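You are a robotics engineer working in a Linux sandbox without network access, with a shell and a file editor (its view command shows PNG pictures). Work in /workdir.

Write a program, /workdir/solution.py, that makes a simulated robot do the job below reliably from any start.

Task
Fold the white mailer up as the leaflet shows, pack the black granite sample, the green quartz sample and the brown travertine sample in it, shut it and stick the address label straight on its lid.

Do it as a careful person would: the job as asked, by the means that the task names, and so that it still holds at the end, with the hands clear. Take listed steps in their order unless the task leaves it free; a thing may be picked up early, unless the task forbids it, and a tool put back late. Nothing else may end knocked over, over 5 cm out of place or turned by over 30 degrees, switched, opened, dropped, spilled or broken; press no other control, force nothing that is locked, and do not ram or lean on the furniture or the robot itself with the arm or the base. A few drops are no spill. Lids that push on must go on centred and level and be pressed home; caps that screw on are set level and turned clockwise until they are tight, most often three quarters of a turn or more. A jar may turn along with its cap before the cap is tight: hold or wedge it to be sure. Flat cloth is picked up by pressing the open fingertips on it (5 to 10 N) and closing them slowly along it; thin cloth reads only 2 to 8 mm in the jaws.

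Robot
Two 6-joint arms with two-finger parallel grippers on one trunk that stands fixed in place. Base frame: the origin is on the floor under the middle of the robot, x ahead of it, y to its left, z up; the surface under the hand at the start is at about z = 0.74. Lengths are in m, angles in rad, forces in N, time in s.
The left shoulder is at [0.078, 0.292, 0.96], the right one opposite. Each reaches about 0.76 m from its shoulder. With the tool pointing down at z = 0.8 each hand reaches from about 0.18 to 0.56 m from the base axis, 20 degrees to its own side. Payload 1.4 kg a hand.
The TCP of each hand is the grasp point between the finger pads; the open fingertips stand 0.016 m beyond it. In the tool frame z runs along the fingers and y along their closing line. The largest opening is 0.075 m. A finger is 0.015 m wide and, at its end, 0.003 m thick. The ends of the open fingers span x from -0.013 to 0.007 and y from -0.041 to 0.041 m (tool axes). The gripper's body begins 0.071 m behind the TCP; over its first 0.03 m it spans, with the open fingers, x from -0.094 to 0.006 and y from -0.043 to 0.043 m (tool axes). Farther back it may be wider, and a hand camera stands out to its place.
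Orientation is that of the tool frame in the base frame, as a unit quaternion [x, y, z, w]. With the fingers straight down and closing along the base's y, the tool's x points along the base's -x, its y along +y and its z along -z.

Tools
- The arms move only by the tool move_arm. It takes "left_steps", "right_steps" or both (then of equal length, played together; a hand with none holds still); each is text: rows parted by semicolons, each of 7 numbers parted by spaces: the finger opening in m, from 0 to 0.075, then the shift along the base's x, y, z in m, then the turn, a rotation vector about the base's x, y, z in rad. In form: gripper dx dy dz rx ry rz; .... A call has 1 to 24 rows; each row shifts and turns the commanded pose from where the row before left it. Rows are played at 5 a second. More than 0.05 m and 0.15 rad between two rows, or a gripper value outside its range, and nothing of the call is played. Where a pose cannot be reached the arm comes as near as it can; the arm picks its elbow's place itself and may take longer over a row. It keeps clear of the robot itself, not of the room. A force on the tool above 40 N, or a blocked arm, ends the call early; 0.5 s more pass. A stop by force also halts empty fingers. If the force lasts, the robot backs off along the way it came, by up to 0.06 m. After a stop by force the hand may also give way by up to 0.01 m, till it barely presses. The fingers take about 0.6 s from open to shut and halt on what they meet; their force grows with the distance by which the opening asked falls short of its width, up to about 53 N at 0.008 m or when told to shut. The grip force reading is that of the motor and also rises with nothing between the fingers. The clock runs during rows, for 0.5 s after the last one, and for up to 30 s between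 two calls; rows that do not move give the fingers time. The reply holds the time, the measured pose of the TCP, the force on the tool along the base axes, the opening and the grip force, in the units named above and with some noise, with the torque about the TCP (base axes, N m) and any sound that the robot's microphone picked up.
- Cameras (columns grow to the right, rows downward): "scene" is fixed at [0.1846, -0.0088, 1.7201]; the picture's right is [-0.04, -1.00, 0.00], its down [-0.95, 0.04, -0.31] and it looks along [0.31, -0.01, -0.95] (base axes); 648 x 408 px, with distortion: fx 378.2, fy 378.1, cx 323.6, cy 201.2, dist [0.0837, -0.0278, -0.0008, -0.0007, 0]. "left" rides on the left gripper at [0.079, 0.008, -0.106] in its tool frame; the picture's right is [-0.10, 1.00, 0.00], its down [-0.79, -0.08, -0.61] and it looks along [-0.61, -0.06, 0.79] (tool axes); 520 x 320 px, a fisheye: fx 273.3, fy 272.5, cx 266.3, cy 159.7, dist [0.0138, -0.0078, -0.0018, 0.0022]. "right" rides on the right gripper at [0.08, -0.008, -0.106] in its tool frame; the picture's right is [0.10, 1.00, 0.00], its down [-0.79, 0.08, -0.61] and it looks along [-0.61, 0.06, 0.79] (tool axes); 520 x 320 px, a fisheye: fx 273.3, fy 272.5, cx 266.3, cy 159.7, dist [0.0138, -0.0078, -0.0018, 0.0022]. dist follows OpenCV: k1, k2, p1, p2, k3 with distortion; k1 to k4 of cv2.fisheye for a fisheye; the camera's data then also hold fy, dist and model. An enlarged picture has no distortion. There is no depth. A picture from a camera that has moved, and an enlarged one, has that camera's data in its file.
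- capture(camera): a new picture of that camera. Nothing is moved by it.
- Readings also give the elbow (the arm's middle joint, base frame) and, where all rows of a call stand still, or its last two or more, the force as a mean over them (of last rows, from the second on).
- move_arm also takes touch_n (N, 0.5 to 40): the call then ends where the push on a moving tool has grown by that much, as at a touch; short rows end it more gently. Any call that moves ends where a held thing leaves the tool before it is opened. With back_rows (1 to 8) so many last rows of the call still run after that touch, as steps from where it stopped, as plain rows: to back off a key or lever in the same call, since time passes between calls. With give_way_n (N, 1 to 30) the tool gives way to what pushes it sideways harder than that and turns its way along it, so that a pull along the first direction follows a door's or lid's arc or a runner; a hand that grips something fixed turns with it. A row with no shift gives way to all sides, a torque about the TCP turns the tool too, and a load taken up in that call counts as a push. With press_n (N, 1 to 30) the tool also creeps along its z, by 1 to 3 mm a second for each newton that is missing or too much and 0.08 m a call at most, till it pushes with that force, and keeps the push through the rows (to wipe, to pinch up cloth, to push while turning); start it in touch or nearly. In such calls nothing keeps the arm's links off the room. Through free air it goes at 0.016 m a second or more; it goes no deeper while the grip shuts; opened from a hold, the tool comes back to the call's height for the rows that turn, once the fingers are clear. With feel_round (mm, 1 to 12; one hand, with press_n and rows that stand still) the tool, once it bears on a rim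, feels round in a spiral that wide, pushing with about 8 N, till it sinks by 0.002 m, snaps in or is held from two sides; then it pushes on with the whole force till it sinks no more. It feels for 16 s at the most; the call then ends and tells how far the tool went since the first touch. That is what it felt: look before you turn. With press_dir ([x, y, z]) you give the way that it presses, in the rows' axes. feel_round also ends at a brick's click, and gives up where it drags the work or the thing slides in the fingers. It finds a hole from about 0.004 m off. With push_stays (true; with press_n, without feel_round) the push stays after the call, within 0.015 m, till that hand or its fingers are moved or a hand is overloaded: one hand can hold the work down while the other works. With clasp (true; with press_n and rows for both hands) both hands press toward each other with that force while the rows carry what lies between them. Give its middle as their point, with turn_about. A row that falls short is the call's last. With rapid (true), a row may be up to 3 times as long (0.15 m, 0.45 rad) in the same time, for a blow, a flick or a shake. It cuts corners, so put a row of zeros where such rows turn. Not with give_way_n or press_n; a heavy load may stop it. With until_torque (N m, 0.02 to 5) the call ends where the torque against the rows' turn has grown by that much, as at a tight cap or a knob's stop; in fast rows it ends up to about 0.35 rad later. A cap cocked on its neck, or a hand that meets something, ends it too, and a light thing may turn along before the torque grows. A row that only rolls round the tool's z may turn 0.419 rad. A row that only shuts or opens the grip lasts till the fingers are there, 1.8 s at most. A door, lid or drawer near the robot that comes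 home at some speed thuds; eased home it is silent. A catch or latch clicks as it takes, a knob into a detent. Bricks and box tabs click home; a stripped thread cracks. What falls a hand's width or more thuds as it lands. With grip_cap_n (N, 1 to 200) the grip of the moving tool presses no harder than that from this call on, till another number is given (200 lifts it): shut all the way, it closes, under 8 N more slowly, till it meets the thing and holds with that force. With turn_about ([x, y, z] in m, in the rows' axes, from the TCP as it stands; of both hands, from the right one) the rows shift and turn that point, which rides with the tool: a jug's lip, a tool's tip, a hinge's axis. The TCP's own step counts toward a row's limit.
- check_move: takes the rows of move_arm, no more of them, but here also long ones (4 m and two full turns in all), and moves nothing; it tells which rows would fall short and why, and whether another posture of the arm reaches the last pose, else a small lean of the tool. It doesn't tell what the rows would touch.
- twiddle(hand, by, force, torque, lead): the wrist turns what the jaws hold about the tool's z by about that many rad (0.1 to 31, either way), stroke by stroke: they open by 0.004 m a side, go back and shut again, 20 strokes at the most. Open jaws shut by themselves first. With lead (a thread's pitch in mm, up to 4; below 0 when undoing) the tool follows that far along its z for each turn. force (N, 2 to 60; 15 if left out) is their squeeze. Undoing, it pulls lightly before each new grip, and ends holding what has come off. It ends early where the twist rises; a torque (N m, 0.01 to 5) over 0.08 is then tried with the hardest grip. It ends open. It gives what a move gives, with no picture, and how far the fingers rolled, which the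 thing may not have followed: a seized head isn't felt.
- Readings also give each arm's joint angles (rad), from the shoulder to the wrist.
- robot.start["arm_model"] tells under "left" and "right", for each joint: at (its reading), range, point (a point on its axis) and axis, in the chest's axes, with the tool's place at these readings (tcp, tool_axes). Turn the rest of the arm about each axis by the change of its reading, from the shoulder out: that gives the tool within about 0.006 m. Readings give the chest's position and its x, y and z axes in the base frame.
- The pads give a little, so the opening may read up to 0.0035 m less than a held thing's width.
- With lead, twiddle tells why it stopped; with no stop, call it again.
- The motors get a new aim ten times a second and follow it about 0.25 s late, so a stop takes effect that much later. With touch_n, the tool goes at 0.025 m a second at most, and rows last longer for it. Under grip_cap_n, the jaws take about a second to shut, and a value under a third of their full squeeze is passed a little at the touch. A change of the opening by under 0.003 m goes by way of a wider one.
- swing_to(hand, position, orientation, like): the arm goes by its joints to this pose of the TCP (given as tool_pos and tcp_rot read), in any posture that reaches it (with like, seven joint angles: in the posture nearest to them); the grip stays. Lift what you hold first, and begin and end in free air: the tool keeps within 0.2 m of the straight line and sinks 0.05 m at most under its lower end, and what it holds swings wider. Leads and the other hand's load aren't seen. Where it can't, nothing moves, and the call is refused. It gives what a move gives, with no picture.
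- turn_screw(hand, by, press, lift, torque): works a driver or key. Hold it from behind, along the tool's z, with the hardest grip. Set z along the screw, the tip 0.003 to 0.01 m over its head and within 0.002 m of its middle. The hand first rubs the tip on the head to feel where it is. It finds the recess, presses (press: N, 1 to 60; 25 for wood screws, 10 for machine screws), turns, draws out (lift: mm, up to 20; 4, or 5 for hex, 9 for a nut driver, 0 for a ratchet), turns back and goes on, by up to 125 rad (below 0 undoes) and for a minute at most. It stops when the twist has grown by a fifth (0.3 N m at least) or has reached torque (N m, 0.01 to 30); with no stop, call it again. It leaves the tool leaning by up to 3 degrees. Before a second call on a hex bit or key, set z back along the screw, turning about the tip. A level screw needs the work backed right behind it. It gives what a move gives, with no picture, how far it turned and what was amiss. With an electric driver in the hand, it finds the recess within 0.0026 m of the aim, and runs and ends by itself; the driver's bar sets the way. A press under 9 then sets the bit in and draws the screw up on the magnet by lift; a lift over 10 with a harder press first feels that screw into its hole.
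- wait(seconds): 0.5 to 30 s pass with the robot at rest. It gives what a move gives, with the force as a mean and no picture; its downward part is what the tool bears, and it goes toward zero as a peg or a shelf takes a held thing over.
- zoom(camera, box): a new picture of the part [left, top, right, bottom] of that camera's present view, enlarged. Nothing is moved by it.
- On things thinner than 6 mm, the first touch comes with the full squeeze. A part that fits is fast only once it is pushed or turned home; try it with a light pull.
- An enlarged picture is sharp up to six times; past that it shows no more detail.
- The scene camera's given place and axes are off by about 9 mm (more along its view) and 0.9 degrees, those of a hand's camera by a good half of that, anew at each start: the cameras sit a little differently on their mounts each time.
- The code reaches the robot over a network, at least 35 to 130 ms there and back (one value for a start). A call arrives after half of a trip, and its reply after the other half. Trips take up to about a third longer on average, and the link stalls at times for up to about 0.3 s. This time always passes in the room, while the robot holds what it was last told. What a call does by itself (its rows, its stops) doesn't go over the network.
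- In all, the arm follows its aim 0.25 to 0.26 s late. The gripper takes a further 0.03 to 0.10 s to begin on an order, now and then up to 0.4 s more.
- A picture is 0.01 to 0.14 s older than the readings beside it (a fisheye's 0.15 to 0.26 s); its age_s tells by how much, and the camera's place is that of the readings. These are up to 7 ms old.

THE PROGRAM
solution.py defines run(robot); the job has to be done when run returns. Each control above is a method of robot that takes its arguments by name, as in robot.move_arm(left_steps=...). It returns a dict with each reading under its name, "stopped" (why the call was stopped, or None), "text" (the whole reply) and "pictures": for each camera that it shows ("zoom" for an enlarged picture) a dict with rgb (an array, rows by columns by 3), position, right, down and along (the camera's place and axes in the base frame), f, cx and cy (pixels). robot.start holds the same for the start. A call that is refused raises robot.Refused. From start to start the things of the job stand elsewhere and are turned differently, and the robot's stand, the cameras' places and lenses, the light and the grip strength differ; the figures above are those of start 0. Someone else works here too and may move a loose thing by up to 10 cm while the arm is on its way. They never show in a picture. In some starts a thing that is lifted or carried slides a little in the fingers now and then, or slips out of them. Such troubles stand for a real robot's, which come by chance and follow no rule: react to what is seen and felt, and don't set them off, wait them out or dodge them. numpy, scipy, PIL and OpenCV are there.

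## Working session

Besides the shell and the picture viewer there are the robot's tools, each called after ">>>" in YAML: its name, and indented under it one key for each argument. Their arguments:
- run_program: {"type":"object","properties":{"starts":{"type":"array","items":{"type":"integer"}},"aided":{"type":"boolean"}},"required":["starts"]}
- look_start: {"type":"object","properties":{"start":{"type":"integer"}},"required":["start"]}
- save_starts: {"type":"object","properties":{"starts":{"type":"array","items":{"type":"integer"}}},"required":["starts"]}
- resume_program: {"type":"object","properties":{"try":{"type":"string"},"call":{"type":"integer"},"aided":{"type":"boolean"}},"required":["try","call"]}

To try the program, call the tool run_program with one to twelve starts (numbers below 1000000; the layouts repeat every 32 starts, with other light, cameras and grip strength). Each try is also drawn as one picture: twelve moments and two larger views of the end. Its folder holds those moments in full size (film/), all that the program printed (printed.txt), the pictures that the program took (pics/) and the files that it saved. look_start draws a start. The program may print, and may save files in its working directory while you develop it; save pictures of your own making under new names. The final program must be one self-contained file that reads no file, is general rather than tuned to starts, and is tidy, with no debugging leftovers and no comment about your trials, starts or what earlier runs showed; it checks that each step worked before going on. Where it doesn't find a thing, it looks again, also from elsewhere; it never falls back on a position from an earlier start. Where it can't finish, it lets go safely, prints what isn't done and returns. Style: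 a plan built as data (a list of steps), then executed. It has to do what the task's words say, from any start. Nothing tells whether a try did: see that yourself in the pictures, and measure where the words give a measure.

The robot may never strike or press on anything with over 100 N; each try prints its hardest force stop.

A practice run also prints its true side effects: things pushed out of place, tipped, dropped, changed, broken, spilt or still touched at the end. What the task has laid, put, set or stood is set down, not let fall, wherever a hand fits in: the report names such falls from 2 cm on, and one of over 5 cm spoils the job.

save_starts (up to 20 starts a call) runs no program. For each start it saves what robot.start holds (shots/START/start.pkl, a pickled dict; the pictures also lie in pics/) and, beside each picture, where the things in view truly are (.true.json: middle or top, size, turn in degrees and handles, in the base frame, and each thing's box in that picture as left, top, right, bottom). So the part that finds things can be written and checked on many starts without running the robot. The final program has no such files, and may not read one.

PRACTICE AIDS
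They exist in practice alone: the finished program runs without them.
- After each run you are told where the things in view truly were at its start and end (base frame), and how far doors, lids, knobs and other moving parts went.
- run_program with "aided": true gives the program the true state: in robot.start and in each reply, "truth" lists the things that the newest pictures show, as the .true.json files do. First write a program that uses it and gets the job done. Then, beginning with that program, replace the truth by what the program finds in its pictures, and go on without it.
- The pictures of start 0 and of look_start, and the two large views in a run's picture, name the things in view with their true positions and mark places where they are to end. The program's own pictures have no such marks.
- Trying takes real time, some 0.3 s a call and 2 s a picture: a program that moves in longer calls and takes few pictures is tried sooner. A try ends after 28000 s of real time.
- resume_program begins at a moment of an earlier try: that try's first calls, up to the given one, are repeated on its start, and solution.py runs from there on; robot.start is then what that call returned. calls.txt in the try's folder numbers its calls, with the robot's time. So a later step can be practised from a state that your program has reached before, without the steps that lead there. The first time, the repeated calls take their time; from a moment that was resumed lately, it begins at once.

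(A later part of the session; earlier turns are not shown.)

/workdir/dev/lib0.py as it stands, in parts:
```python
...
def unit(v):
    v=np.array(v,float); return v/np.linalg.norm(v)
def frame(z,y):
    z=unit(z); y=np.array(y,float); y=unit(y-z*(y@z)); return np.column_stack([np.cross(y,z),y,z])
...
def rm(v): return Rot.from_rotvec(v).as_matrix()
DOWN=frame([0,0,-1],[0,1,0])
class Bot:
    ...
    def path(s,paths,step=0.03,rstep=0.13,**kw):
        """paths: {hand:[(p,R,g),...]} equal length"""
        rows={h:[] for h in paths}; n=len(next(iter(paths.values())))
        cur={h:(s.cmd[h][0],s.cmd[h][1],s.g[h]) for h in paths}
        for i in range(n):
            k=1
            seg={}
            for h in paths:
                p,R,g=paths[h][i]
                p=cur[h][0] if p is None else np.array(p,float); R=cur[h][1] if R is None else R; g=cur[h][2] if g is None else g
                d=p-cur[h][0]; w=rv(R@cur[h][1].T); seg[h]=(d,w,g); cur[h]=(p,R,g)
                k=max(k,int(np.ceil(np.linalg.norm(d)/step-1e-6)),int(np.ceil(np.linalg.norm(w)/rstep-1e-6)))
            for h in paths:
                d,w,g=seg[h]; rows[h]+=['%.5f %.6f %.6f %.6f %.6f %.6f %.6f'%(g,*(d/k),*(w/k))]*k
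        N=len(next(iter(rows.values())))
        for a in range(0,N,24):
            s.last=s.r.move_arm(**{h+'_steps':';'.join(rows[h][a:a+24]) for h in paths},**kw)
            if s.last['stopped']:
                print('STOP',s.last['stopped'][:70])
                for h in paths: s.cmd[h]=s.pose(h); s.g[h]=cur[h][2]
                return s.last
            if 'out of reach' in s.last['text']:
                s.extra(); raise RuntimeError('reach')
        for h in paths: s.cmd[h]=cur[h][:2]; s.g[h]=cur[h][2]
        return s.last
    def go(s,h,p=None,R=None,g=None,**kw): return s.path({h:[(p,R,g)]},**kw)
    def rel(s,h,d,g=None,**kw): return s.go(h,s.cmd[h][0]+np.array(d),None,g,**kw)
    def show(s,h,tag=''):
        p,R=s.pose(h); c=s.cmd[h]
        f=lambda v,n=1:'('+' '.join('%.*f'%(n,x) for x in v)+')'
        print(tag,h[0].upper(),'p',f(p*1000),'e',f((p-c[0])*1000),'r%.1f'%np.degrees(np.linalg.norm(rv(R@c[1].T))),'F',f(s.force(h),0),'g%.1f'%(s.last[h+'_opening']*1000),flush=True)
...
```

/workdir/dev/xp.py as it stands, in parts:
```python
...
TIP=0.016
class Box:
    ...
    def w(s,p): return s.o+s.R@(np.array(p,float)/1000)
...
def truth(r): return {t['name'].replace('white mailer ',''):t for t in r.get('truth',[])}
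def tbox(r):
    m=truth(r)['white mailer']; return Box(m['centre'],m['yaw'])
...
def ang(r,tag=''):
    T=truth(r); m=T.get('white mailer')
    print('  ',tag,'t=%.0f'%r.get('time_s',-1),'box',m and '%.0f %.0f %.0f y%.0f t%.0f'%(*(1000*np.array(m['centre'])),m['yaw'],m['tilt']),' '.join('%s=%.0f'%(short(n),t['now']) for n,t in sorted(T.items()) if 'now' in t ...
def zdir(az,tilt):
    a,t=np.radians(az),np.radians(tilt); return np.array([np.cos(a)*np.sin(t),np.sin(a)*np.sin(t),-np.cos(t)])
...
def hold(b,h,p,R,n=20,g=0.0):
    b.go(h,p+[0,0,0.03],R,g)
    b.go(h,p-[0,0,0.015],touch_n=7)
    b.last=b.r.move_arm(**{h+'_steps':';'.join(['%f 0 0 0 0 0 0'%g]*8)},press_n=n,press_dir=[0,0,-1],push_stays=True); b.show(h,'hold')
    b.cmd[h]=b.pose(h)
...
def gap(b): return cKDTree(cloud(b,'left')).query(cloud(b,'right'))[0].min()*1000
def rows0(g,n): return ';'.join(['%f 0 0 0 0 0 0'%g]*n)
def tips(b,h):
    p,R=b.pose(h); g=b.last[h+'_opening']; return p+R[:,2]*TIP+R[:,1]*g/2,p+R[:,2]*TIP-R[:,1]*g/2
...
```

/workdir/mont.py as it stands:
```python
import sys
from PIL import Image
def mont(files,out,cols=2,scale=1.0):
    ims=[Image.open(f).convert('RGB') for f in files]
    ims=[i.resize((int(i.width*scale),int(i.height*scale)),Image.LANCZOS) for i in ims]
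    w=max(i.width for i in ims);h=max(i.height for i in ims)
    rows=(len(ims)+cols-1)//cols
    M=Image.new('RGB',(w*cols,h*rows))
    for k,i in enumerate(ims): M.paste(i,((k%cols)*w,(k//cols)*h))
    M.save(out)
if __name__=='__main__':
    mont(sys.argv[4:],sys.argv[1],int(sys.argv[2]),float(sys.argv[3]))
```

>>> run_program:
  starts: [12]
  aided: true

```text
start 12: the program crashed; ended at 59 s after 33 calls; force stops 0; side effects: none; picture: runs/018_start12/film.png
truly, at the start (base frame, m): white mailer middle [0.388, -0.075, 0.741], turned -77.0 degrees; black granite sample middle [0.343, 0.238, 0.748], turned 100.0 degrees; white mailer inside top [0.392, -0.074, 0.743], turned -77.0 degrees; green quartz sample middle [0.49, 0.26, 0.748], turned -29.0 degrees; brown travertine sample middle [0.6, 0.201, 0.748], turned 55.0 degrees; address label middle [0.621, -0.328, 0.8], turned -96.0 degrees; white mailer front wall middle [0.299, -0.095, 0.741], turned to -0.0 degrees (shut 90.0, open 0.0); white mailer left inner wall middle [0.342, 0.122, 0.741], turned to 0.0 degrees (shut 90.0, open 0.0); white mailer left wall top middle [0.351, 0.083, 0.741], turned to 0.0 degrees (shut 90.0, open 0.0); white mailer right front ear middle [0.323, -0.197, 0.741], turned to -0.0 degrees (shut 90.0, open 0.0); white mailer left front ear middle [0.277, 0.006, 0.741], turned to -0.0 degrees (shut 90.0, open 0.0); white mailer left outer wall middle [0.361, 0.043, 0.741], turned to -0.0 degrees (shut 90.0, open 0.0); white mailer right outer wall middle [0.415, -0.193, 0.741], turned to -0.0 degrees (shut 90.0, open 0.0); white mailer left back ear middle [0.452, 0.047, 0.741], turned to 0.0 degrees (shut 90.0, open 0.0); white mailer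 back wall middle [0.477, -0.054, 0.741], turned to -0.0 degrees (shut 90.0, open 0.0); white mailer right wall top middle [0.424, -0.233, 0.741], turned to 0.0 degrees (shut 90.0, open 0.0)
truly, at the end (base frame, m): white mailer middle [0.385, -0.075, 0.742], turned -77.0 degrees; black granite sample middle [0.343, 0.238, 0.748], turned 100.0 degrees; white mailer inside top [0.389, -0.075, 0.743], turned -77.0 degrees; green quartz sample middle [0.49, 0.26, 0.748], turned -29.0 degrees; brown travertine sample middle [0.6, 0.201, 0.748], turned 55.0 degrees; address label middle [0.621, -0.328, 0.8], turned -96.0 degrees; white mailer left back ear middle [0.45, 0.046, 0.742], turned to 0.0 degrees (shut 90.0, open 0.0); white mailer left outer wall middle [0.358, 0.043, 0.742], turned to 0.0 degrees (shut 90.0, open 0.0); white mailer left wall top middle [0.349, 0.082, 0.742], turned to 0.0 degrees (shut 90.0, open 0.0); white mailer back wall middle [0.474, -0.055, 0.742], turned to -0.0 degrees (shut 90.0, open 0.0); white mailer left lid wing middle [0.539, 0.062, 0.742], turned to 0.0 degrees (shut 90.0, open 0.0); white mailer left inner wall middle [0.34, 0.122, 0.742], turned to 0.0 degrees (shut 90.0, open 0.0); white mailer lid middle [0.562, -0.035, 0.741], turned to 0.0 degrees (shut 90.0, open 0.0); white mailer left front ear middle [0.274, 0.006, 0.742], turned to 0.1 degrees (shut 90.0, open 0.0); white mailer front wall middle [0.296, -0.095, 0.742], turned to -0.0 degrees (shut 90.0, open 0.0); white mailer right back ear middle [0.495, -0.157, 0.742], turned to 0.0 degrees (shut 90.0, open 0.0)
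truly, parts that move: white mailer front wall turns from 90 (shut) to 0 (open) degrees: -0 at the start, -0 to -0 on the way, -0 at the end; white mailer left inner wall turns from 90 (shut) to 0 (open) degrees: 0 at the start, 0 to 0 on the way, 0 at the end; white mailer left wall top turns from 90 (shut) to 0 (open) degrees: 0 at the start, 0 to 0 on the way, 0 at the end; white mailer right front ear turns from 90 (shut) to 0 (open) degrees: -0 at the start, -0 to 7.5 on the way, 0.2 at the end; white mailer left front ear turns from 90 (shut) to 0 (open) degrees: -0 at the start, -0 to 0.2 on the way, 0.1 at the end; white mailer left outer wall turns from 90 (shut) to 0 (open) degrees: -0 at the start, -0 to -0 on the way, 0 at the end; white mailer right outer wall turns from 90 (shut) to 0 (open) degrees: -0 at the start, -0 to -0 on the way, 0 at the end; white mailer left back ear turns from 90 (shut) to 0 (open) degrees: 0 at the start, 0 to 0 on the way, 0 at the end
Traceback (most recent call last):
  File "solution.py", line 37, in run
    pinch(b,B,'right',[-80,84,0],[-1,0,0],-12,10,W=26,N=18); B=tbox(b.last)
    ~~~~~^^^^^^^^^^^^^^^^^^^^^^^^^^^^^^^^^^^^^^^^^^^^^^^^^^
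  File "solution.py", line 17, in pinch
    b.go(h,*pose(phi,30)); b.go(h,*pose(phi,-15),touch_n=6)
    ~~~~^^^^^^^^^^^^^^^^^
  File "/workdir/dev/lib0.py", line 43, in go
    def go(s,h,p=None,R=None,g=None,**kw): return s.path({h:[(p,R,g)]},**kw)
                                                  ~~~~~~^^^^^^^^^^^^^^^^^^^^
  File "/workdir/dev/lib0.py", line 40, in path
    s.extra(); raise RuntimeError('reach')
               ^^^^^^^^^^^^^^^^^^^^^^^^^^^
RuntimeError: reach
```

```bash
cd /workdir; R=$(ls -d runs/* | tail -1); grep -v STOP $R/log.txt
```

```text
    t=0 box 388 -75 741 y-77 t0 
--- [80, -84, 0] 18 10 creep
level -2.4 dz 2.7
press R p (329.7 -198.3 755.1) e (-0.3 -1.1 5.2) r0.5 F (1 -1 18) g75.1
shut R p (329.1 -198.4 755.3) e (-0.9 -1.2 5.4) r0.8 F (1 -2 18) g55.1
8.0
top R p (328.9 -196.1 759.2) e (-0.7 -0.8 5.0) r0.8 F (1 -2 15) g55.1
    t=20 box 387 -80 742 y-76 t0 RFE=7
21.6 0.0551 [('RFE', 7.4)]
23.2 0.0551 [('RFE', 7.4)]
24.8 0.0551 [('RFE', 7.4)]
26.4 0.0551 [('RFE', 7.4)]
28.0 0.0551 [('RFE', 7.4)]
29.6 0.0551 [('RFE', 7.5)]
   end t=33 box 387 -79 742 y-76 t0 
--- [-80, -84, 0] 18 10 fast
level -0.8 dz 3.7
press R p (279.4 2.7 757.7) e (-0.5 -0.4 5.7) r0.5 F (0 0 12) g74.8
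shut R p (279.6 1.3 757.7) e (-0.3 -1.8 5.7) r0.7 F (2 2 12) g67.8
8.6
top R p (285.4 -18.8 774.5) e (0.2 -0.7 0.7) r0.3 F (-3 -1 2) g48.6
    t=52 box 385 -75 742 y-77 t0 
   end t=56 box 385 -75 742 y-77 t0 
--- [-80, 84, 0] 26 18 fast
   | right hand out of reach, approached as far as the arm can: row 2 (row 2: the arm can't take that pose from this posture; short by 0.008 m and 0.035 rad)
```

```bash
cd /workdir
cat > solution.py <<'E'
import sys; sys.path.insert(0,'/workdir/dev')
from xp import *
def pinch(b,B,h,H,d,sA,lean,W=18,N=10,top=45,steps=(5,10,15,20,25,30,35,40)):
    robot=b.r; print('---',H,sA,W,N)
    d=B.R@np.array(d,float); H=B.w(H); up=np.array([0,0,1.]); ax=np.cross(d,up)
    g=0.075
    rad=unit((H-[0.06,0.3 if h=='left' else -0.3,0])*[1,1,0])
    R0=frame([0,0,-1],d)
    if R0[:,0]@rad>0: R0=frame([0,0,-1],-d)
    R0=frame(-up*np.cos(np.radians(lean))-R0[:,0]*np.sin(np.radians(lean)),R0[:,1])
    def pose(phi,dz,g=0.075,F=0,sh=0):
        Q=rm(ax*np.radians(phi)); A=H+d*(sA/1000+sh)+up*dz/1000
        R=Q@R0; f=-rm(ax*np.radians(min(phi,15)))@up*F; f=R.T@f; off=R@(f/[1000,800,2400])
        return A+Q@d*g/2-R[:,2]*TIP+off,R
    b.go(h,*pose(0,70),g)
    zz=[]
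    for phi in (-9,5):
        b.go(h,*pose(phi,30)); b.go(h,*pose(phi,-15),touch_n=6)
        t=tips(b,h); t=sorted(t,key=lambda x:x@d); zz.append((t[1] if phi<0 else t[0])[2])
    lvl=np.degrees((zz[0]-zz[1])/g); dz=zz[1]*1000-740; print('level %.1f dz %.1f'%(lvl,dz))
    b.go(h,*pose(lvl+1.5,dz+10)); b.go(h,*pose(lvl+1.5,dz,F=W),step=0.004); b.show(h,'press')
    robot.zoom(camera=h,box=[130,60,400,240])
    b.last=robot.move_arm(**{h+'_steps':rows0(0,8)},grip_cap_n=N); b.g[h]=0; b.show(h,'shut'); print(b.last[h+'_gripper_force'])
    robot.zoom(camera=h,box=[130,60,400,240])
    gg=b.last[h+'_opening']; sh=(0.075-gg)/2
    for phi in steps:
        b.go(h,*pose(lvl+phi,dz,gg,W,sh)); b.show(h,'phi %d'%phi); ang(b.last)
        if b.last[h+'_opening']<gg-0.02: break
    robot.zoom(camera=h,box=[130,60,400,240])
    b.go(h,*pose(lvl+phi,dz+5,gg,0,sh),0.075,grip_cap_n=200)
    b.go(h,*pose(0,100)); ang(b.last,'end')
def run(robot):
    sys.stdout=open('log.txt','w')
    b=Bot(robot); B=tbox(robot.start); ang(robot.start)
    b.path({'left':[([0.3,0.35,0.95],DOWN,None)],'right':[([0.3,-0.25,0.95],DOWN,None)]})
    for a in (('right',[0,-54,0],[0,-1,0],-3,0,25,10),('right',[45,-54,0],[0,-1,0],9,0,28,12),('right',[80,-84,0],[1,0,0],-18,0,25,9)):
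        try: pinch(b,B,*a)
        except RuntimeError: b.cmd['right']=b.pose('right'); b.rel('right',[0,0,0.05],0.075); b.go('right',[0.3,-0.1,0.9],DOWN)
        B=tbox(b.last)
E
```

```text
(no output)
```

>>> run_program:
  starts: [11]
  aided: true

```text
start 11: the program crashed; ended at 28 s after 19 calls; force stops 1, the hardest at 40 N; side effects: sample box front is still touched; picture: runs/019_start11/film.png
truly, at the start (base frame, m): white mailer middle [0.435, -0.012, 0.741], turned -107.0 degrees; black granite sample middle [0.443, 0.299, 0.748], turned 85.0 degrees; white mailer inside top [0.439, -0.013, 0.743], turned -107.0 degrees; green quartz sample middle [0.372, 0.223, 0.748], turned -61.0 degrees; brown travertine sample middle [0.627, 0.273, 0.748], turned -52.0 degrees; address label middle [0.496, -0.267, 0.8], turned -105.0 degrees; label feeder middle [0.53, -0.276, 0.77], turned -105.0 degrees; white mailer right inner wall middle [0.375, -0.205, 0.741], turned to 0.0 degrees (shut 90.0, open 0.0); white mailer right wall top middle [0.387, -0.166, 0.741], turned to 0.0 degrees (shut 90.0, open 0.0); white mailer right outer wall middle [0.399, -0.127, 0.741], turned to -0.0 degrees (shut 90.0, open 0.0); white mailer right back ear middle [0.49, -0.138, 0.741], turned to 0.0 degrees (shut 90.0, open 0.0); white mailer right lid wing middle [0.578, -0.16, 0.741], turned to 0.0 degrees (shut 90.0, open 0.0); white mailer right front ear middle [0.318, -0.084, 0.741], turned to -0.0 degrees (shut 90.0, open 0.0)
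truly, at the end (base frame, m): white mailer middle [0.447, -0.006, 0.741], turned -108.0 degrees; black granite sample middle [0.443, 0.299, 0.748], turned 85.0 degrees; white mailer inside top [0.451, -0.007, 0.743], turned -108.0 degrees; green quartz sample middle [0.372, 0.223, 0.748], turned -61.0 degrees; brown travertine sample middle [0.627, 0.273, 0.748], turned -52.0 degrees; address label middle [0.496, -0.267, 0.8], turned -105.0 degrees; white mailer front wall middle [0.36, 0.022, 0.741], turned to 0.0 degrees (shut 90.0, open 0.0); white mailer right front ear middle [0.329, -0.077, 0.742], turned to 0.6 degrees (shut 90.0, open 0.0); white mailer left front ear middle [0.393, 0.121, 0.742], turned to 1.0 degrees (shut 90.0, open 0.0); white mailer right outer wall middle [0.409, -0.121, 0.742], turned to 0.0 degrees (shut 90.0, open 0.0); white mailer left outer wall middle [0.484, 0.109, 0.742], turned to 0.1 degrees (shut 90.0, open 0.0); white mailer right wall top middle [0.397, -0.16, 0.742], turned to -0.0 degrees (shut 90.0, open 0.0); white mailer back wall middle [0.534, -0.034, 0.741], turned to 0.0 degrees (shut 90.0, open 0.0); white mailer left wall top middle [0.497, 0.148, 0.742], turned to -0.1 degrees (shut 90.0, open 0.0); white mailer right back ear middle [0.5, -0.133, 0.742], turned to 0.1 degrees (shut 90.0, open 0.0); white mailer left back ear middle [0.564, 0.065, 0.742], turned to 0.2 degrees (shut 90.0, open 0.0)
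truly, parts that move: white mailer right inner wall turns from 90 (shut) to 0 (open) degrees: 0 at the start, 0 to 0 on the way, 0 at the end; white mailer right wall top turns from 90 (shut) to 0 (open) degrees: 0 at the start, 0 to 0 on the way, -0 at the end; white mailer right outer wall turns from 90 (shut) to 0 (open) degrees: -0 at the start, -0 to -0 on the way, 0 at the end; white mailer right back ear turns from 90 (shut) to 0 (open) degrees: 0 at the start, 0 to 0.1 on the way, 0.1 at the end; white mailer right lid wing turns from 90 (shut) to 0 (open) degrees: 0 at the start, 0 to 0 on the way, 0 at the end; white mailer right front ear turns from 90 (shut) to 0 (open) degrees: -0 at the start, -0 to 0.6 on the way, 0.6 at the end; white mailer left front ear turns from 90 (shut) to 0 (open) degrees: -0 at the start, -0 to 1 on the way, 1 at the end; white mailer left inner wall turns from 90 (shut) to 0 (open) degrees: 0 at the start, 0 to 0 on the way, 0 at the end
Traceback (most recent call last):
  File "solution.py", line 37, in run
    try: pinch(b,B,*a)
         ~~~~~^^^^^^^^
  File "solution.py", line 27, in pinch
    b.go(h,*pose(lvl+phi,dz,gg,W,sh)); b.show(h,'phi %d'%phi); ang(b.last)
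    ~~~~^^^^^^^^^^^^^^^^^^^^^^^^^^^^^
  File "/workdir/dev/lib0.py", line 43, in go
    def go(s,h,p=None,R=None,g=None,**kw): return s.path({h:[(p,R,g)]},**kw)
                                                  ~~~~~~^^^^^^^^^^^^^^^^^^^^
  File "/workdir/dev/lib0.py", line 40, in path
    s.extra(); raise RuntimeError('reach')
               ^^^^^^^^^^^^^^^^^^^^^^^^^^^
RuntimeError: reach

During handling of the above exception, another exception occurred:

Traceback (most recent call last):
  File "solution.py", line 38, in run
    except RuntimeError: b.cmd['right']=b.pose('right'); b.rel('right',[0,0,0.05],0.075); b.go('right',[0.3,-0.1,0.9],DOWN)
                                                         ~~~~~^^^^^^^^^^^^^^^^^^^^^^^^^^
  File "/workdir/dev/lib0.py", line 44, in rel
    def rel(s,h,d,g=None,**kw): return s.go(h,s.cmd[h][0]+np.array(d),None,g,**kw)
                                       ~~~~^^^^^^^^^^^^^^^^^^^^^^^^^^^^^^^^^^^^^^^
  File "/workdir/dev/lib0.py", line 43, in go
    def go(s,h,p=None,R=None,g=None,**kw): return s.path({h:[(p,R,g)]},**kw)
                                                  ~~~~~~^^^^^^^^^^^^^^^^^^^^
  File "/workdir/dev/lib0.py", line 40, in path
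    s.extra(); raise RuntimeError('reach')
               ^^^^^^^^^^^^^^^^^^^^^^^^^^^
RuntimeError: reach
```

```bash
cd /workdir; R=$(ls -d runs/* | tail -1); grep -v STOP $R/log.txt; python mont.py /tmp/m.png 3 1 $R/pics/*zoom.png
```

```text
    t=0 box 435 -12 741 y-107 t0 
--- [0, -54, 0] -3 25 10
level 0.6 dz 4.1
press R p (351.4 13.2 758.8) e (0.8 -0.6 7.7) r0.2 F (-3 -1 14) g74.8
shut R p (354.6 14.1 758.2) e (4.0 0.3 7.1) r0.8 F (-0 0 14) g0.0
21.9
phi 5 R p (355.4 13.6 757.9) e (4.5 -0.1 8.2) r1.1 F (-0 0 15) g0.0
    t=22 box 432 -11 742 y-107 t0 
phi 10 R p (355.7 13.7 758.3) e (4.3 0.1 8.7) r0.9 F (1 -1 16) g0.0
    t=22 box 432 -11 742 y-107 t0 
phi 15 R p (356.2 13.1 758.3) e (4.1 -0.2 8.9) r0.7 F (2 -1 16) g0.0
    t=23 box 432 -11 742 y-107 t0 
phi 20 R p (357.9 12.8 758.2) e (2.9 0.3 9.9) r0.7 F (3 -0 16) g0.0
    t=24 box 432 -11 742 y-107 t0 
phi 25 R p (359.0 12.6 758.1) e (1.3 1.0 11.3) r0.8 F (5 0 18) g0.0
    t=25 box 432 -11 742 y-107 t0 
phi 30 R p (365.4 21.4 760.5) e (0.0 0.0 0.0) r0.0 F (4 3 3) g0.0
    t=26 box 437 -2 742 y-108 t0 
   | right hand out of reach, approached as far as the arm can: row 1 (row 1: joint 4 at its end (1 is at the shoulder); short by 0.018 m and 0.105 rad)
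   | stops so far: 1, the hardest at 40 N
   | right hand out of reach, approached as far as the arm can: row 1 (row 1: joint 4 at its end (1 is at the shoulder); short by 0.009 m and 0.0 rad)
   | stops so far: 1, the hardest at 40 N
```

View /tmp/m.png

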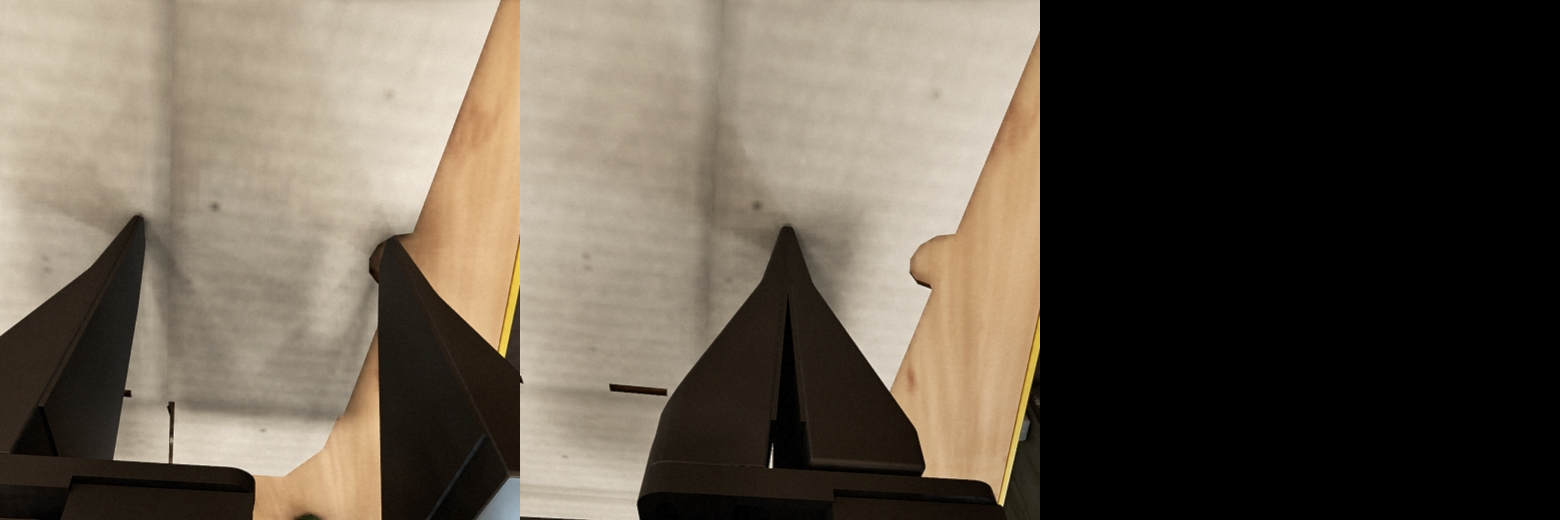

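```bash
cd /workdir
python - <<'E'
s=open('dev/lib0.py').read()
s=s.replace("""        for h in paths: s.cmd[h]=cur[h][:2]; s.g[h]=cur[h][2]
        return s.last""","""        for h in paths: s.cmd[h]=cur[h][:2]; s.g[h]=cur[h][2]
        with open('rec.pkl','ab') as f:
            for h in paths: pickle.dump((h,s.cmd[h],s.pose(h),s.last[h+'_joint angles'],s.last[h+'_wrist_force'],s.last[h+'_torque']),f)
        return s.last""")
open('dev/lib0.py','w').write(s)
E
cat > solution.py <<'E'
import sys; sys.path.insert(0,'/workdir/dev')
from xp import *
def run(robot):
    sys.stdout=open('log.txt','w')
    b=Bot(robot); B=tbox(robot.start); ang(robot.start)
    b.path({'left':[([0.3,0.25,0.95],DOWN,None)],'right':[([0.3,-0.25,0.95],DOWN,None)]})
    z=unit(zdir(0,30)+[0,0.05,0])
    hold(b,'left',*B.pose([0,18,3],z,[-1,0,0]),20); print(gap(b))
    U=30; g=0.02
    Rl=rm(np.radians([20,0,0]))@frame(zdir(180,20),[0,-1,0])
    if Rl[0,0]<0: Rl=Rl@np.diag([-1,-1,1.])
    sg=np.sign(Rl[1,1])
    def P(t,off=0):
        R=B.R@Rl; return B.w(t)-R[:,2]*TIP+sg*R[:,1]*(g/2+off/1000),R
    b.go('right',*P([U,-136,40]),g)
    b.go('right',*P([U,-136,-15]),touch_n=6); b.show('right')
    h=(b.pose('right')[0]-P([U,-136,0])[0])[2]*1000; print('table at %.1f'%h)
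    b.go('right',*P([U,-136,h-3]))
    b.go('right',*P([U,-128.5,h-3],30),step=0.005); b.show('right'); ang(b.last)
    for a in (0,3,6,10,15,20,25,30,40,50,60,70):
        r=np.radians(a); b.go('right',*P([U,-54-74.5*np.cos(r),h+74.5*np.sin(r)],30),step=0.004); b.show('right','%d %.0f'%(a,gap(b))); ang(b.last)
        if a in (6,30): robot.zoom(camera='right',box=[160,80,360,220])
        if a>5 and truth(b.last)['front wall']['now']<a/4: break
    b.show('left')
E
```

```text
(no output)
```

>>> run_program:
  starts: [11]
  aided: true

```text
start 11: the program ran to its end; ended at 21 s after 12 calls; force stops 0; side effects: sample box is still touched; picture: runs/020_start11/film.png
truly, at the start (base frame, m): white mailer middle [0.435, -0.012, 0.741], turned -107.0 degrees; black granite sample middle [0.443, 0.299, 0.748], turned 85.0 degrees; white mailer inside top [0.439, -0.013, 0.743], turned -107.0 degrees; green quartz sample middle [0.372, 0.223, 0.748], turned -61.0 degrees; brown travertine sample middle [0.627, 0.273, 0.748], turned -52.0 degrees; address label middle [0.496, -0.267, 0.8], turned -105.0 degrees; label feeder middle [0.53, -0.276, 0.77], turned -105.0 degrees; white mailer right inner wall middle [0.375, -0.205, 0.741], turned to 0.0 degrees (shut 90.0, open 0.0); white mailer right wall top middle [0.387, -0.166, 0.741], turned to 0.0 degrees (shut 90.0, open 0.0); white mailer right outer wall middle [0.399, -0.127, 0.741], turned to -0.0 degrees (shut 90.0, open 0.0); white mailer right back ear middle [0.49, -0.138, 0.741], turned to 0.0 degrees (shut 90.0, open 0.0); white mailer right lid wing middle [0.578, -0.16, 0.741], turned to 0.0 degrees (shut 90.0, open 0.0); white mailer right front ear middle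 [0.318, -0.084, 0.741], turned to -0.0 degrees (shut 90.0, open 0.0)
truly, at the end (base frame, m): white mailer middle [0.44, -0.019, 0.741], turned -105.0 degrees; black granite sample middle [0.443, 0.299, 0.748], turned 85.0 degrees; white mailer inside top [0.444, -0.02, 0.743], turned -105.0 degrees; green quartz sample middle [0.372, 0.223, 0.748], turned -61.0 degrees; brown travertine sample middle [0.627, 0.273, 0.748], turned -52.0 degrees; address label middle [0.496, -0.267, 0.8], turned -105.0 degrees; white mailer front wall middle [0.352, 0.005, 0.742], turned to 0.6 degrees (shut 90.0, open 0.0); white mailer back wall middle [0.528, -0.043, 0.742], turned to 0.0 degrees (shut 90.0, open 0.0); white mailer right front ear middle [0.326, -0.096, 0.742], turned to 0.1 degrees (shut 90.0, open 0.0); white mailer left outer wall middle [0.471, 0.098, 0.742], turned to 0.3 degrees (shut 90.0, open 0.0); white mailer left back ear middle [0.554, 0.058, 0.742], turned to 0.0 degrees (shut 90.0, open 0.0); white mailer right outer wall middle [0.408, -0.136, 0.742], turned to 0.0 degrees (shut 90.0, open 0.0); white mailer right back ear middle [0.5, -0.143, 0.742], turned to 0.1 degrees (shut 90.0, open 0.0); white mailer left front ear middle [0.38, 0.105, 0.742], turned to 0.0 degrees (shut 90.0, open 0.0); white mailer left wall top middle [0.482, 0.137, 0.742], turned to -0.1 degrees (shut 90.0, open 0.0); white mailer lid middle [0.615, -0.066, 0.742], turned to -0.0 degrees (shut 90.0, open 0.0)
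truly, parts that move: white mailer right inner wall turns from 90 (shut) to 0 (open) degrees: 0 at the start, 0 to 0 on the way, 0 at the end; white mailer right wall top turns from 90 (shut) to 0 (open) degrees: 0 at the start, 0 to 0 on the way, 0 at the end; white mailer right outer wall turns from 90 (shut) to 0 (open) degrees: -0 at the start, -0 to 0.1 on the way, 0 at the end; white mailer right back ear turns from 90 (shut) to 0 (open) degrees: 0 at the start, 0 to 0.1 on the way, 0.1 at the end; white mailer right lid wing turns from 90 (shut) to 0 (open) degrees: 0 at the start, 0 to 0 on the way, 0 at the end; white mailer right front ear turns from 90 (shut) to 0 (open) degrees: -0 at the start, -0 to 0.1 on the way, 0.1 at the end; white mailer left front ear turns from 90 (shut) to 0 (open) degrees: -0 at the start, -0 to -0 on the way, 0 at the end; white mailer left inner wall turns from 90 (shut) to 0 (open) degrees: 0 at the start, 0 to 0 on the way, 0 at the end
```

```bash
cd /workdir; R=$(ls -d runs/* | tail -1); grep -v STOP $R/log.txt; python mont.py /tmp/m.png 3 1 $R/pics/*zoom.png
```

```text
    t=0 box 435 -12 741 y-107 t0 
hold L p (451.7 -9.3 758.0) e (-1.8 -0.1 -4.8) r2.0 F (4 7 21) g0.0
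238.58938854479416
 R p (296.2 -6.1 762.3) e (0.0 0.0 0.0) r0.0 F (-1 2 -1) g20.0
table at 4.8
 R p (312.3 -16.8 761.5) e (-20.5 1.0 -8.1) r6.2 F (-11 -2 4) g20.8
    t=18 box 439 -18 741 y-105 t0 
0 28 R p (312.2 -16.9 762.5) e (-20.6 0.9 -10.1) r6.2 F (-5 1 -1) g20.5
    t=19 box 440 -18 741 y-105 t0 
3 29 R p (312.4 -17.3 766.7) e (-20.5 0.6 -9.8) r6.2 F (-6 0 -2) g20.5
    t=20 box 440 -19 741 y-105 t0 FW=3
6 28 R p (327.8 -19.7 775.7) e (-5.4 -1.7 -4.6) r1.9 F (-1 0 -1) g20.0
    t=21 box 440 -19 741 y-105 t0 FW=1
 L p (455.7 -14.5 757.8) e (4.0 -5.2 -0.2) r1.7 F (2 6 21) g0.0
```

```bash
cd /workdir
cat > solution.py <<'E'
import sys; sys.path.insert(0,'/workdir/dev')
from xp import *
def pinch(b,B,h,H,d,sA,W=18,N=10,steps=(4,8,12,16,20,25,30,35)):
    robot=b.r; print('---',H,sA,W,N)
    d=B.R@np.array(d,float); H=B.w(H); up=np.array([0,0,1.]); ax=np.cross(d,up)
    g=0.075
    rad=unit((H-[0.06,0.3 if h=='left' else -0.3,0])*[1,1,0])
    R0=frame([0,0,-1],d)
    if R0[:,0]@rad>0: R0=frame([0,0,-1],-d)
    def pose(phi,dz,g=0.075,F=0,sh=0,piv=False):
        Q=rm(ax*np.radians(phi)); a=d*(sA/1000+sh); A=H+(Q@a if piv and sA>0 else a)+up*dz/1000
        R=Q@R0; f=-rm(ax*np.radians(min(phi,12)))@up*F; f=R.T@f; off=R@(f/[1000,600,2000])
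        return A+Q@d*g/2-R[:,2]*TIP+off,R
    b.go(h,*pose(0,70),g)
    zz=[]
    for phi in (-9,5):
        b.go(h,*pose(phi,30)); b.go(h,*pose(phi,-15),touch_n=6)
        t=tips(b,h); t=sorted(t,key=lambda x:x@d); zz.append((t[1] if phi<0 else t[0])[2])
    lvl=np.degrees((zz[0]-zz[1])/g); dz=zz[1]*1000-740; print('level %.1f dz %.1f'%(lvl,dz))
    b.go(h,*pose(lvl+1,dz+10)); b.go(h,*pose(lvl+1,dz,F=W),step=0.004); b.show(h,'press')
    robot.zoom(camera=h,box=[130,60,400,240])
    b.last=robot.move_arm(**{h+'_steps':rows0(0,8)},grip_cap_n=N); b.g[h]=0; b.show(h,'shut'); print(b.last[h+'_gripper_force'])
    gg=b.last[h+'_opening']; sh=(0.075-gg)/2
    for phi in steps:
        if b.last[h+'_opening']<max(0.04,gg-0.02): break
        b.go(h,*pose(lvl+phi,dz,gg,W,sh,True)); b.show(h,'phi %d'%phi); ang(b.last)
        if phi==12: robot.zoom(camera=h,box=[130,60,400,240])
    b.go(h,*pose(lvl+phi,dz+5,gg,0,sh),0.075,grip_cap_n=200)
    b.go(h,*pose(0,100)); ang(b.last,'end')
def run(robot):
    sys.stdout=open('log.txt','w')
    b=Bot(robot); B=tbox(robot.start); ang(robot.start)
    b.path({'left':[([0.3,0.35,0.95],DOWN,None)],'right':[([0.3,-0.25,0.95],DOWN,None)]})
    for a in (('right',[45,-54,0],[0,-1,0],10,26,10),('right',[165,0,0],[1,0,0],8,26,10),('right',[80,-84,0],[1,0,0],-18,24,9,(5,10,15,20,25,30,35,40))):
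        try: pinch(b,B,*a)
        except RuntimeError:
            b.cmd['right']=b.pose('right'); b.go('right',b.pose('right')[0]+[-0.02,0,0.04],DOWN,0.075,grip_cap_n=200); b.go('right',[0.3,-0.1,0.9],DOWN); ang(b.last)
        B=tbox(b.last)
E
```

```text
(no output)
```

>>> run_program:
  starts: [14]
  aided: true

```text
start 14: the program ran to its end; ended at 69 s after 40 calls; force stops 0; side effects: none; picture: runs/021_start14/film.png
truly, at the start (base frame, m): white mailer middle [0.465, -0.046, 0.741], turned -112.0 degrees; black granite sample middle [0.375, 0.166, 0.748], turned 99.0 degrees; white mailer inside top [0.469, -0.047, 0.743], turned -112.0 degrees; green quartz sample middle [0.505, 0.262, 0.748], turned -99.0 degrees; brown travertine sample middle [0.616, 0.197, 0.748], turned -110.0 degrees; address label middle [0.617, -0.303, 0.8], turned -103.0 degrees; white mailer right wall top middle [0.403, -0.196, 0.741], turned to 0.0 degrees (shut 90.0, open 0.0); white mailer right outer wall middle [0.419, -0.158, 0.741], turned to -0.0 degrees (shut 90.0, open 0.0); white mailer right front ear middle [0.342, -0.108, 0.741], turned to -0.0 degrees (shut 90.0, open 0.0); white mailer right inner wall middle [0.388, -0.233, 0.741], turned to 0.0 degrees (shut 90.0, open 0.0); white mailer right back ear middle [0.509, -0.176, 0.741], turned to 0.0 degrees (shut 90.0, open 0.0); white mailer front wall middle [0.381, -0.011, 0.741], turned to -0.0 degrees (shut 90.0, open 0.0); white mailer back wall middle [0.55, -0.081, 0.741], turned to -0.0 degrees (shut 90.0, open 0.0); white mailer right lid wing middle [0.594, -0.207, 0.741], turned to 0.0 degrees (shut 90.0, open 0.0); white mailer left front ear middle [0.421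, 0.085, 0.741], turned to -0.0 degrees (shut 90.0, open 0.0); white mailer lid middle [0.633, -0.115, 0.741], turned to -0.0 degrees (shut 90.0, open 0.0)
truly, at the end (base frame, m): white mailer middle [0.446, -0.06, 0.742], turned -112.0 degrees; black granite sample middle [0.375, 0.166, 0.748], turned 99.0 degrees; white mailer inside top [0.45, -0.061, 0.743], turned -112.0 degrees; green quartz sample middle [0.505, 0.262, 0.748], turned -99.0 degrees; brown travertine sample middle [0.616, 0.197, 0.748], turned -110.0 degrees; address label middle [0.617, -0.303, 0.8], turned -103.0 degrees; white mailer right front ear middle [0.324, -0.123, 0.742], turned to 0.2 degrees (shut 90.0, open 0.0); white mailer right outer wall middle [0.401, -0.172, 0.742], turned to 0.0 degrees (shut 90.0, open 0.0); white mailer right wall top middle [0.386, -0.21, 0.742], turned to -0.2 degrees (shut 90.0, open 0.0); white mailer front wall middle [0.361, -0.026, 0.742], turned to -0.0 degrees (shut 90.0, open 0.0); white mailer right inner wall middle [0.371, -0.248, 0.742], turned to 0.2 degrees (shut 90.0, open 0.0); white mailer right back ear middle [0.491, -0.19, 0.742], turned to 0.0 degrees (shut 90.0, open 0.0); white mailer back wall middle [0.531, -0.094, 0.742], turned to -0.0 degrees (shut 90.0, open 0.0); white mailer left front ear middle [0.401, 0.07, 0.742], turned to 0.1 degrees (shut 90.0, open 0.0); white mailer left outer wall middle [0.491, 0.052, 0.742], turned to -0.0 degrees (shut 90.0, open 0.0); white mailer right lid wing middle [0.577, -0.22, 0.742], turned to 0.0 degrees (shut 90.0, open 0.0)
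truly, parts that move: white mailer right wall top turns from 90 (shut) to 0 (open) degrees: 0 at the start, -0.6 to 0 on the way, -0.2 at the end; white mailer right outer wall turns from 90 (shut) to 0 (open) degrees: -0 at the start, -0.1 to 0.1 on the way, 0 at the end; white mailer right front ear turns from 90 (shut) to 0 (open) degrees: -0 at the start, -0 to 8 on the way, 0.2 at the end; white mailer right inner wall turns from 90 (shut) to 0 (open) degrees: 0 at the start, 0 to 0.7 on the way, 0.2 at the end; white mailer right back ear turns from 90 (shut) to 0 (open) degrees: 0 at the start, 0 to 0 on the way, 0 at the end; white mailer front wall turns from 90 (shut) to 0 (open) degrees: -0 at the start, -0.1 to 0.1 on the way, -0 at the end; white mailer back wall turns from 90 (shut) to 0 (open) degrees: -0 at the start, -0.1 to -0 on the way, -0 at the end; white mailer right lid wing turns from 90 (shut) to 0 (open) degrees: 0 at the start, 0 to 0 on the way, 0 at the end
```

```bash
cd /workdir; R=$(ls -d runs/* | tail -1); grep -v STOP $R/log.txt; python mont.py /tmp/m.png 3 1 $R/pics/*zoom.png
```

```text
    t=0 box 465 -46 741 y-112 t0 
--- [45, -54, 0] 10 26 10
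level 0.7 dz 5.7
press R p (354.8 -50.2 759.6) e (0.7 -0.5 9.9) r0.9 F (-0 3 18) g74.6
shut R p (362.9 -54.9 758.5) e (8.8 -5.2 8.8) r3.2 F (2 -2 16) g0.0
40.5
   end t=22 box 458 -44 742 y-113 t0 
--- [165, 0, 0] 8 26 10
level -4.1 dz 4.2
press R p (375.5 -238.2 754.4) e (-0.2 -0.3 9.2) r0.9 F (0 -6 24) g74.6
shut R p (375.4 -235.8 754.0) e (-0.3 2.1 8.8) r1.6 F (2 -3 24) g60.1
9.8
phi 4 R p (376.5 -234.6 755.4) e (0.8 3.2 8.2) r2.3 F (1 -2 19) g59.4
    t=41 box 455 -46 742 y-113 t0 RIW=1
phi 8 R p (380.6 -226.1 756.9) e (4.7 11.4 6.6) r3.9 F (4 2 14) g26.4
    t=44 box 453 -51 742 y-113 t0 
   end t=46 box 452 -52 742 y-113 t0 
--- [80, -84, 0] -18 24 9
level -4.5 dz 6.9
press R p (334.8 -110.5 758.2) e (-0.9 0.4 9.6) r1.0 F (-0 -8 27) g73.9
shut R p (338.7 -103.3 758.0) e (3.0 7.6 9.4) r3.0 F (1 -4 22) g54.8
12.0
phi 5 R p (338.3 -102.6 759.3) e (2.5 8.1 8.1) r3.1 F (2 -4 20) g54.5
    t=64 box 452 -52 742 y-113 t0 RFE=4
phi 10 R p (338.3 -100.9 761.1) e (2.3 9.4 7.6) r3.1 F (2 -2 18) g54.5
    t=64 box 452 -52 742 y-113 t0 RFE=8
phi 15 R p (340.3 -97.2 761.7) e (4.0 12.5 5.8) r3.9 F (2 2 12) g40.6
    t=66 box 451 -54 742 y-113 t0 
phi 20 R p (341.5 -94.9 760.7) e (4.0 11.8 3.2) r3.4 F (0 2 10) g26.1
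    t=67 box 448 -58 742 y-112 t0 
   end t=69 box 446 -60 742 y-112 t0 
```

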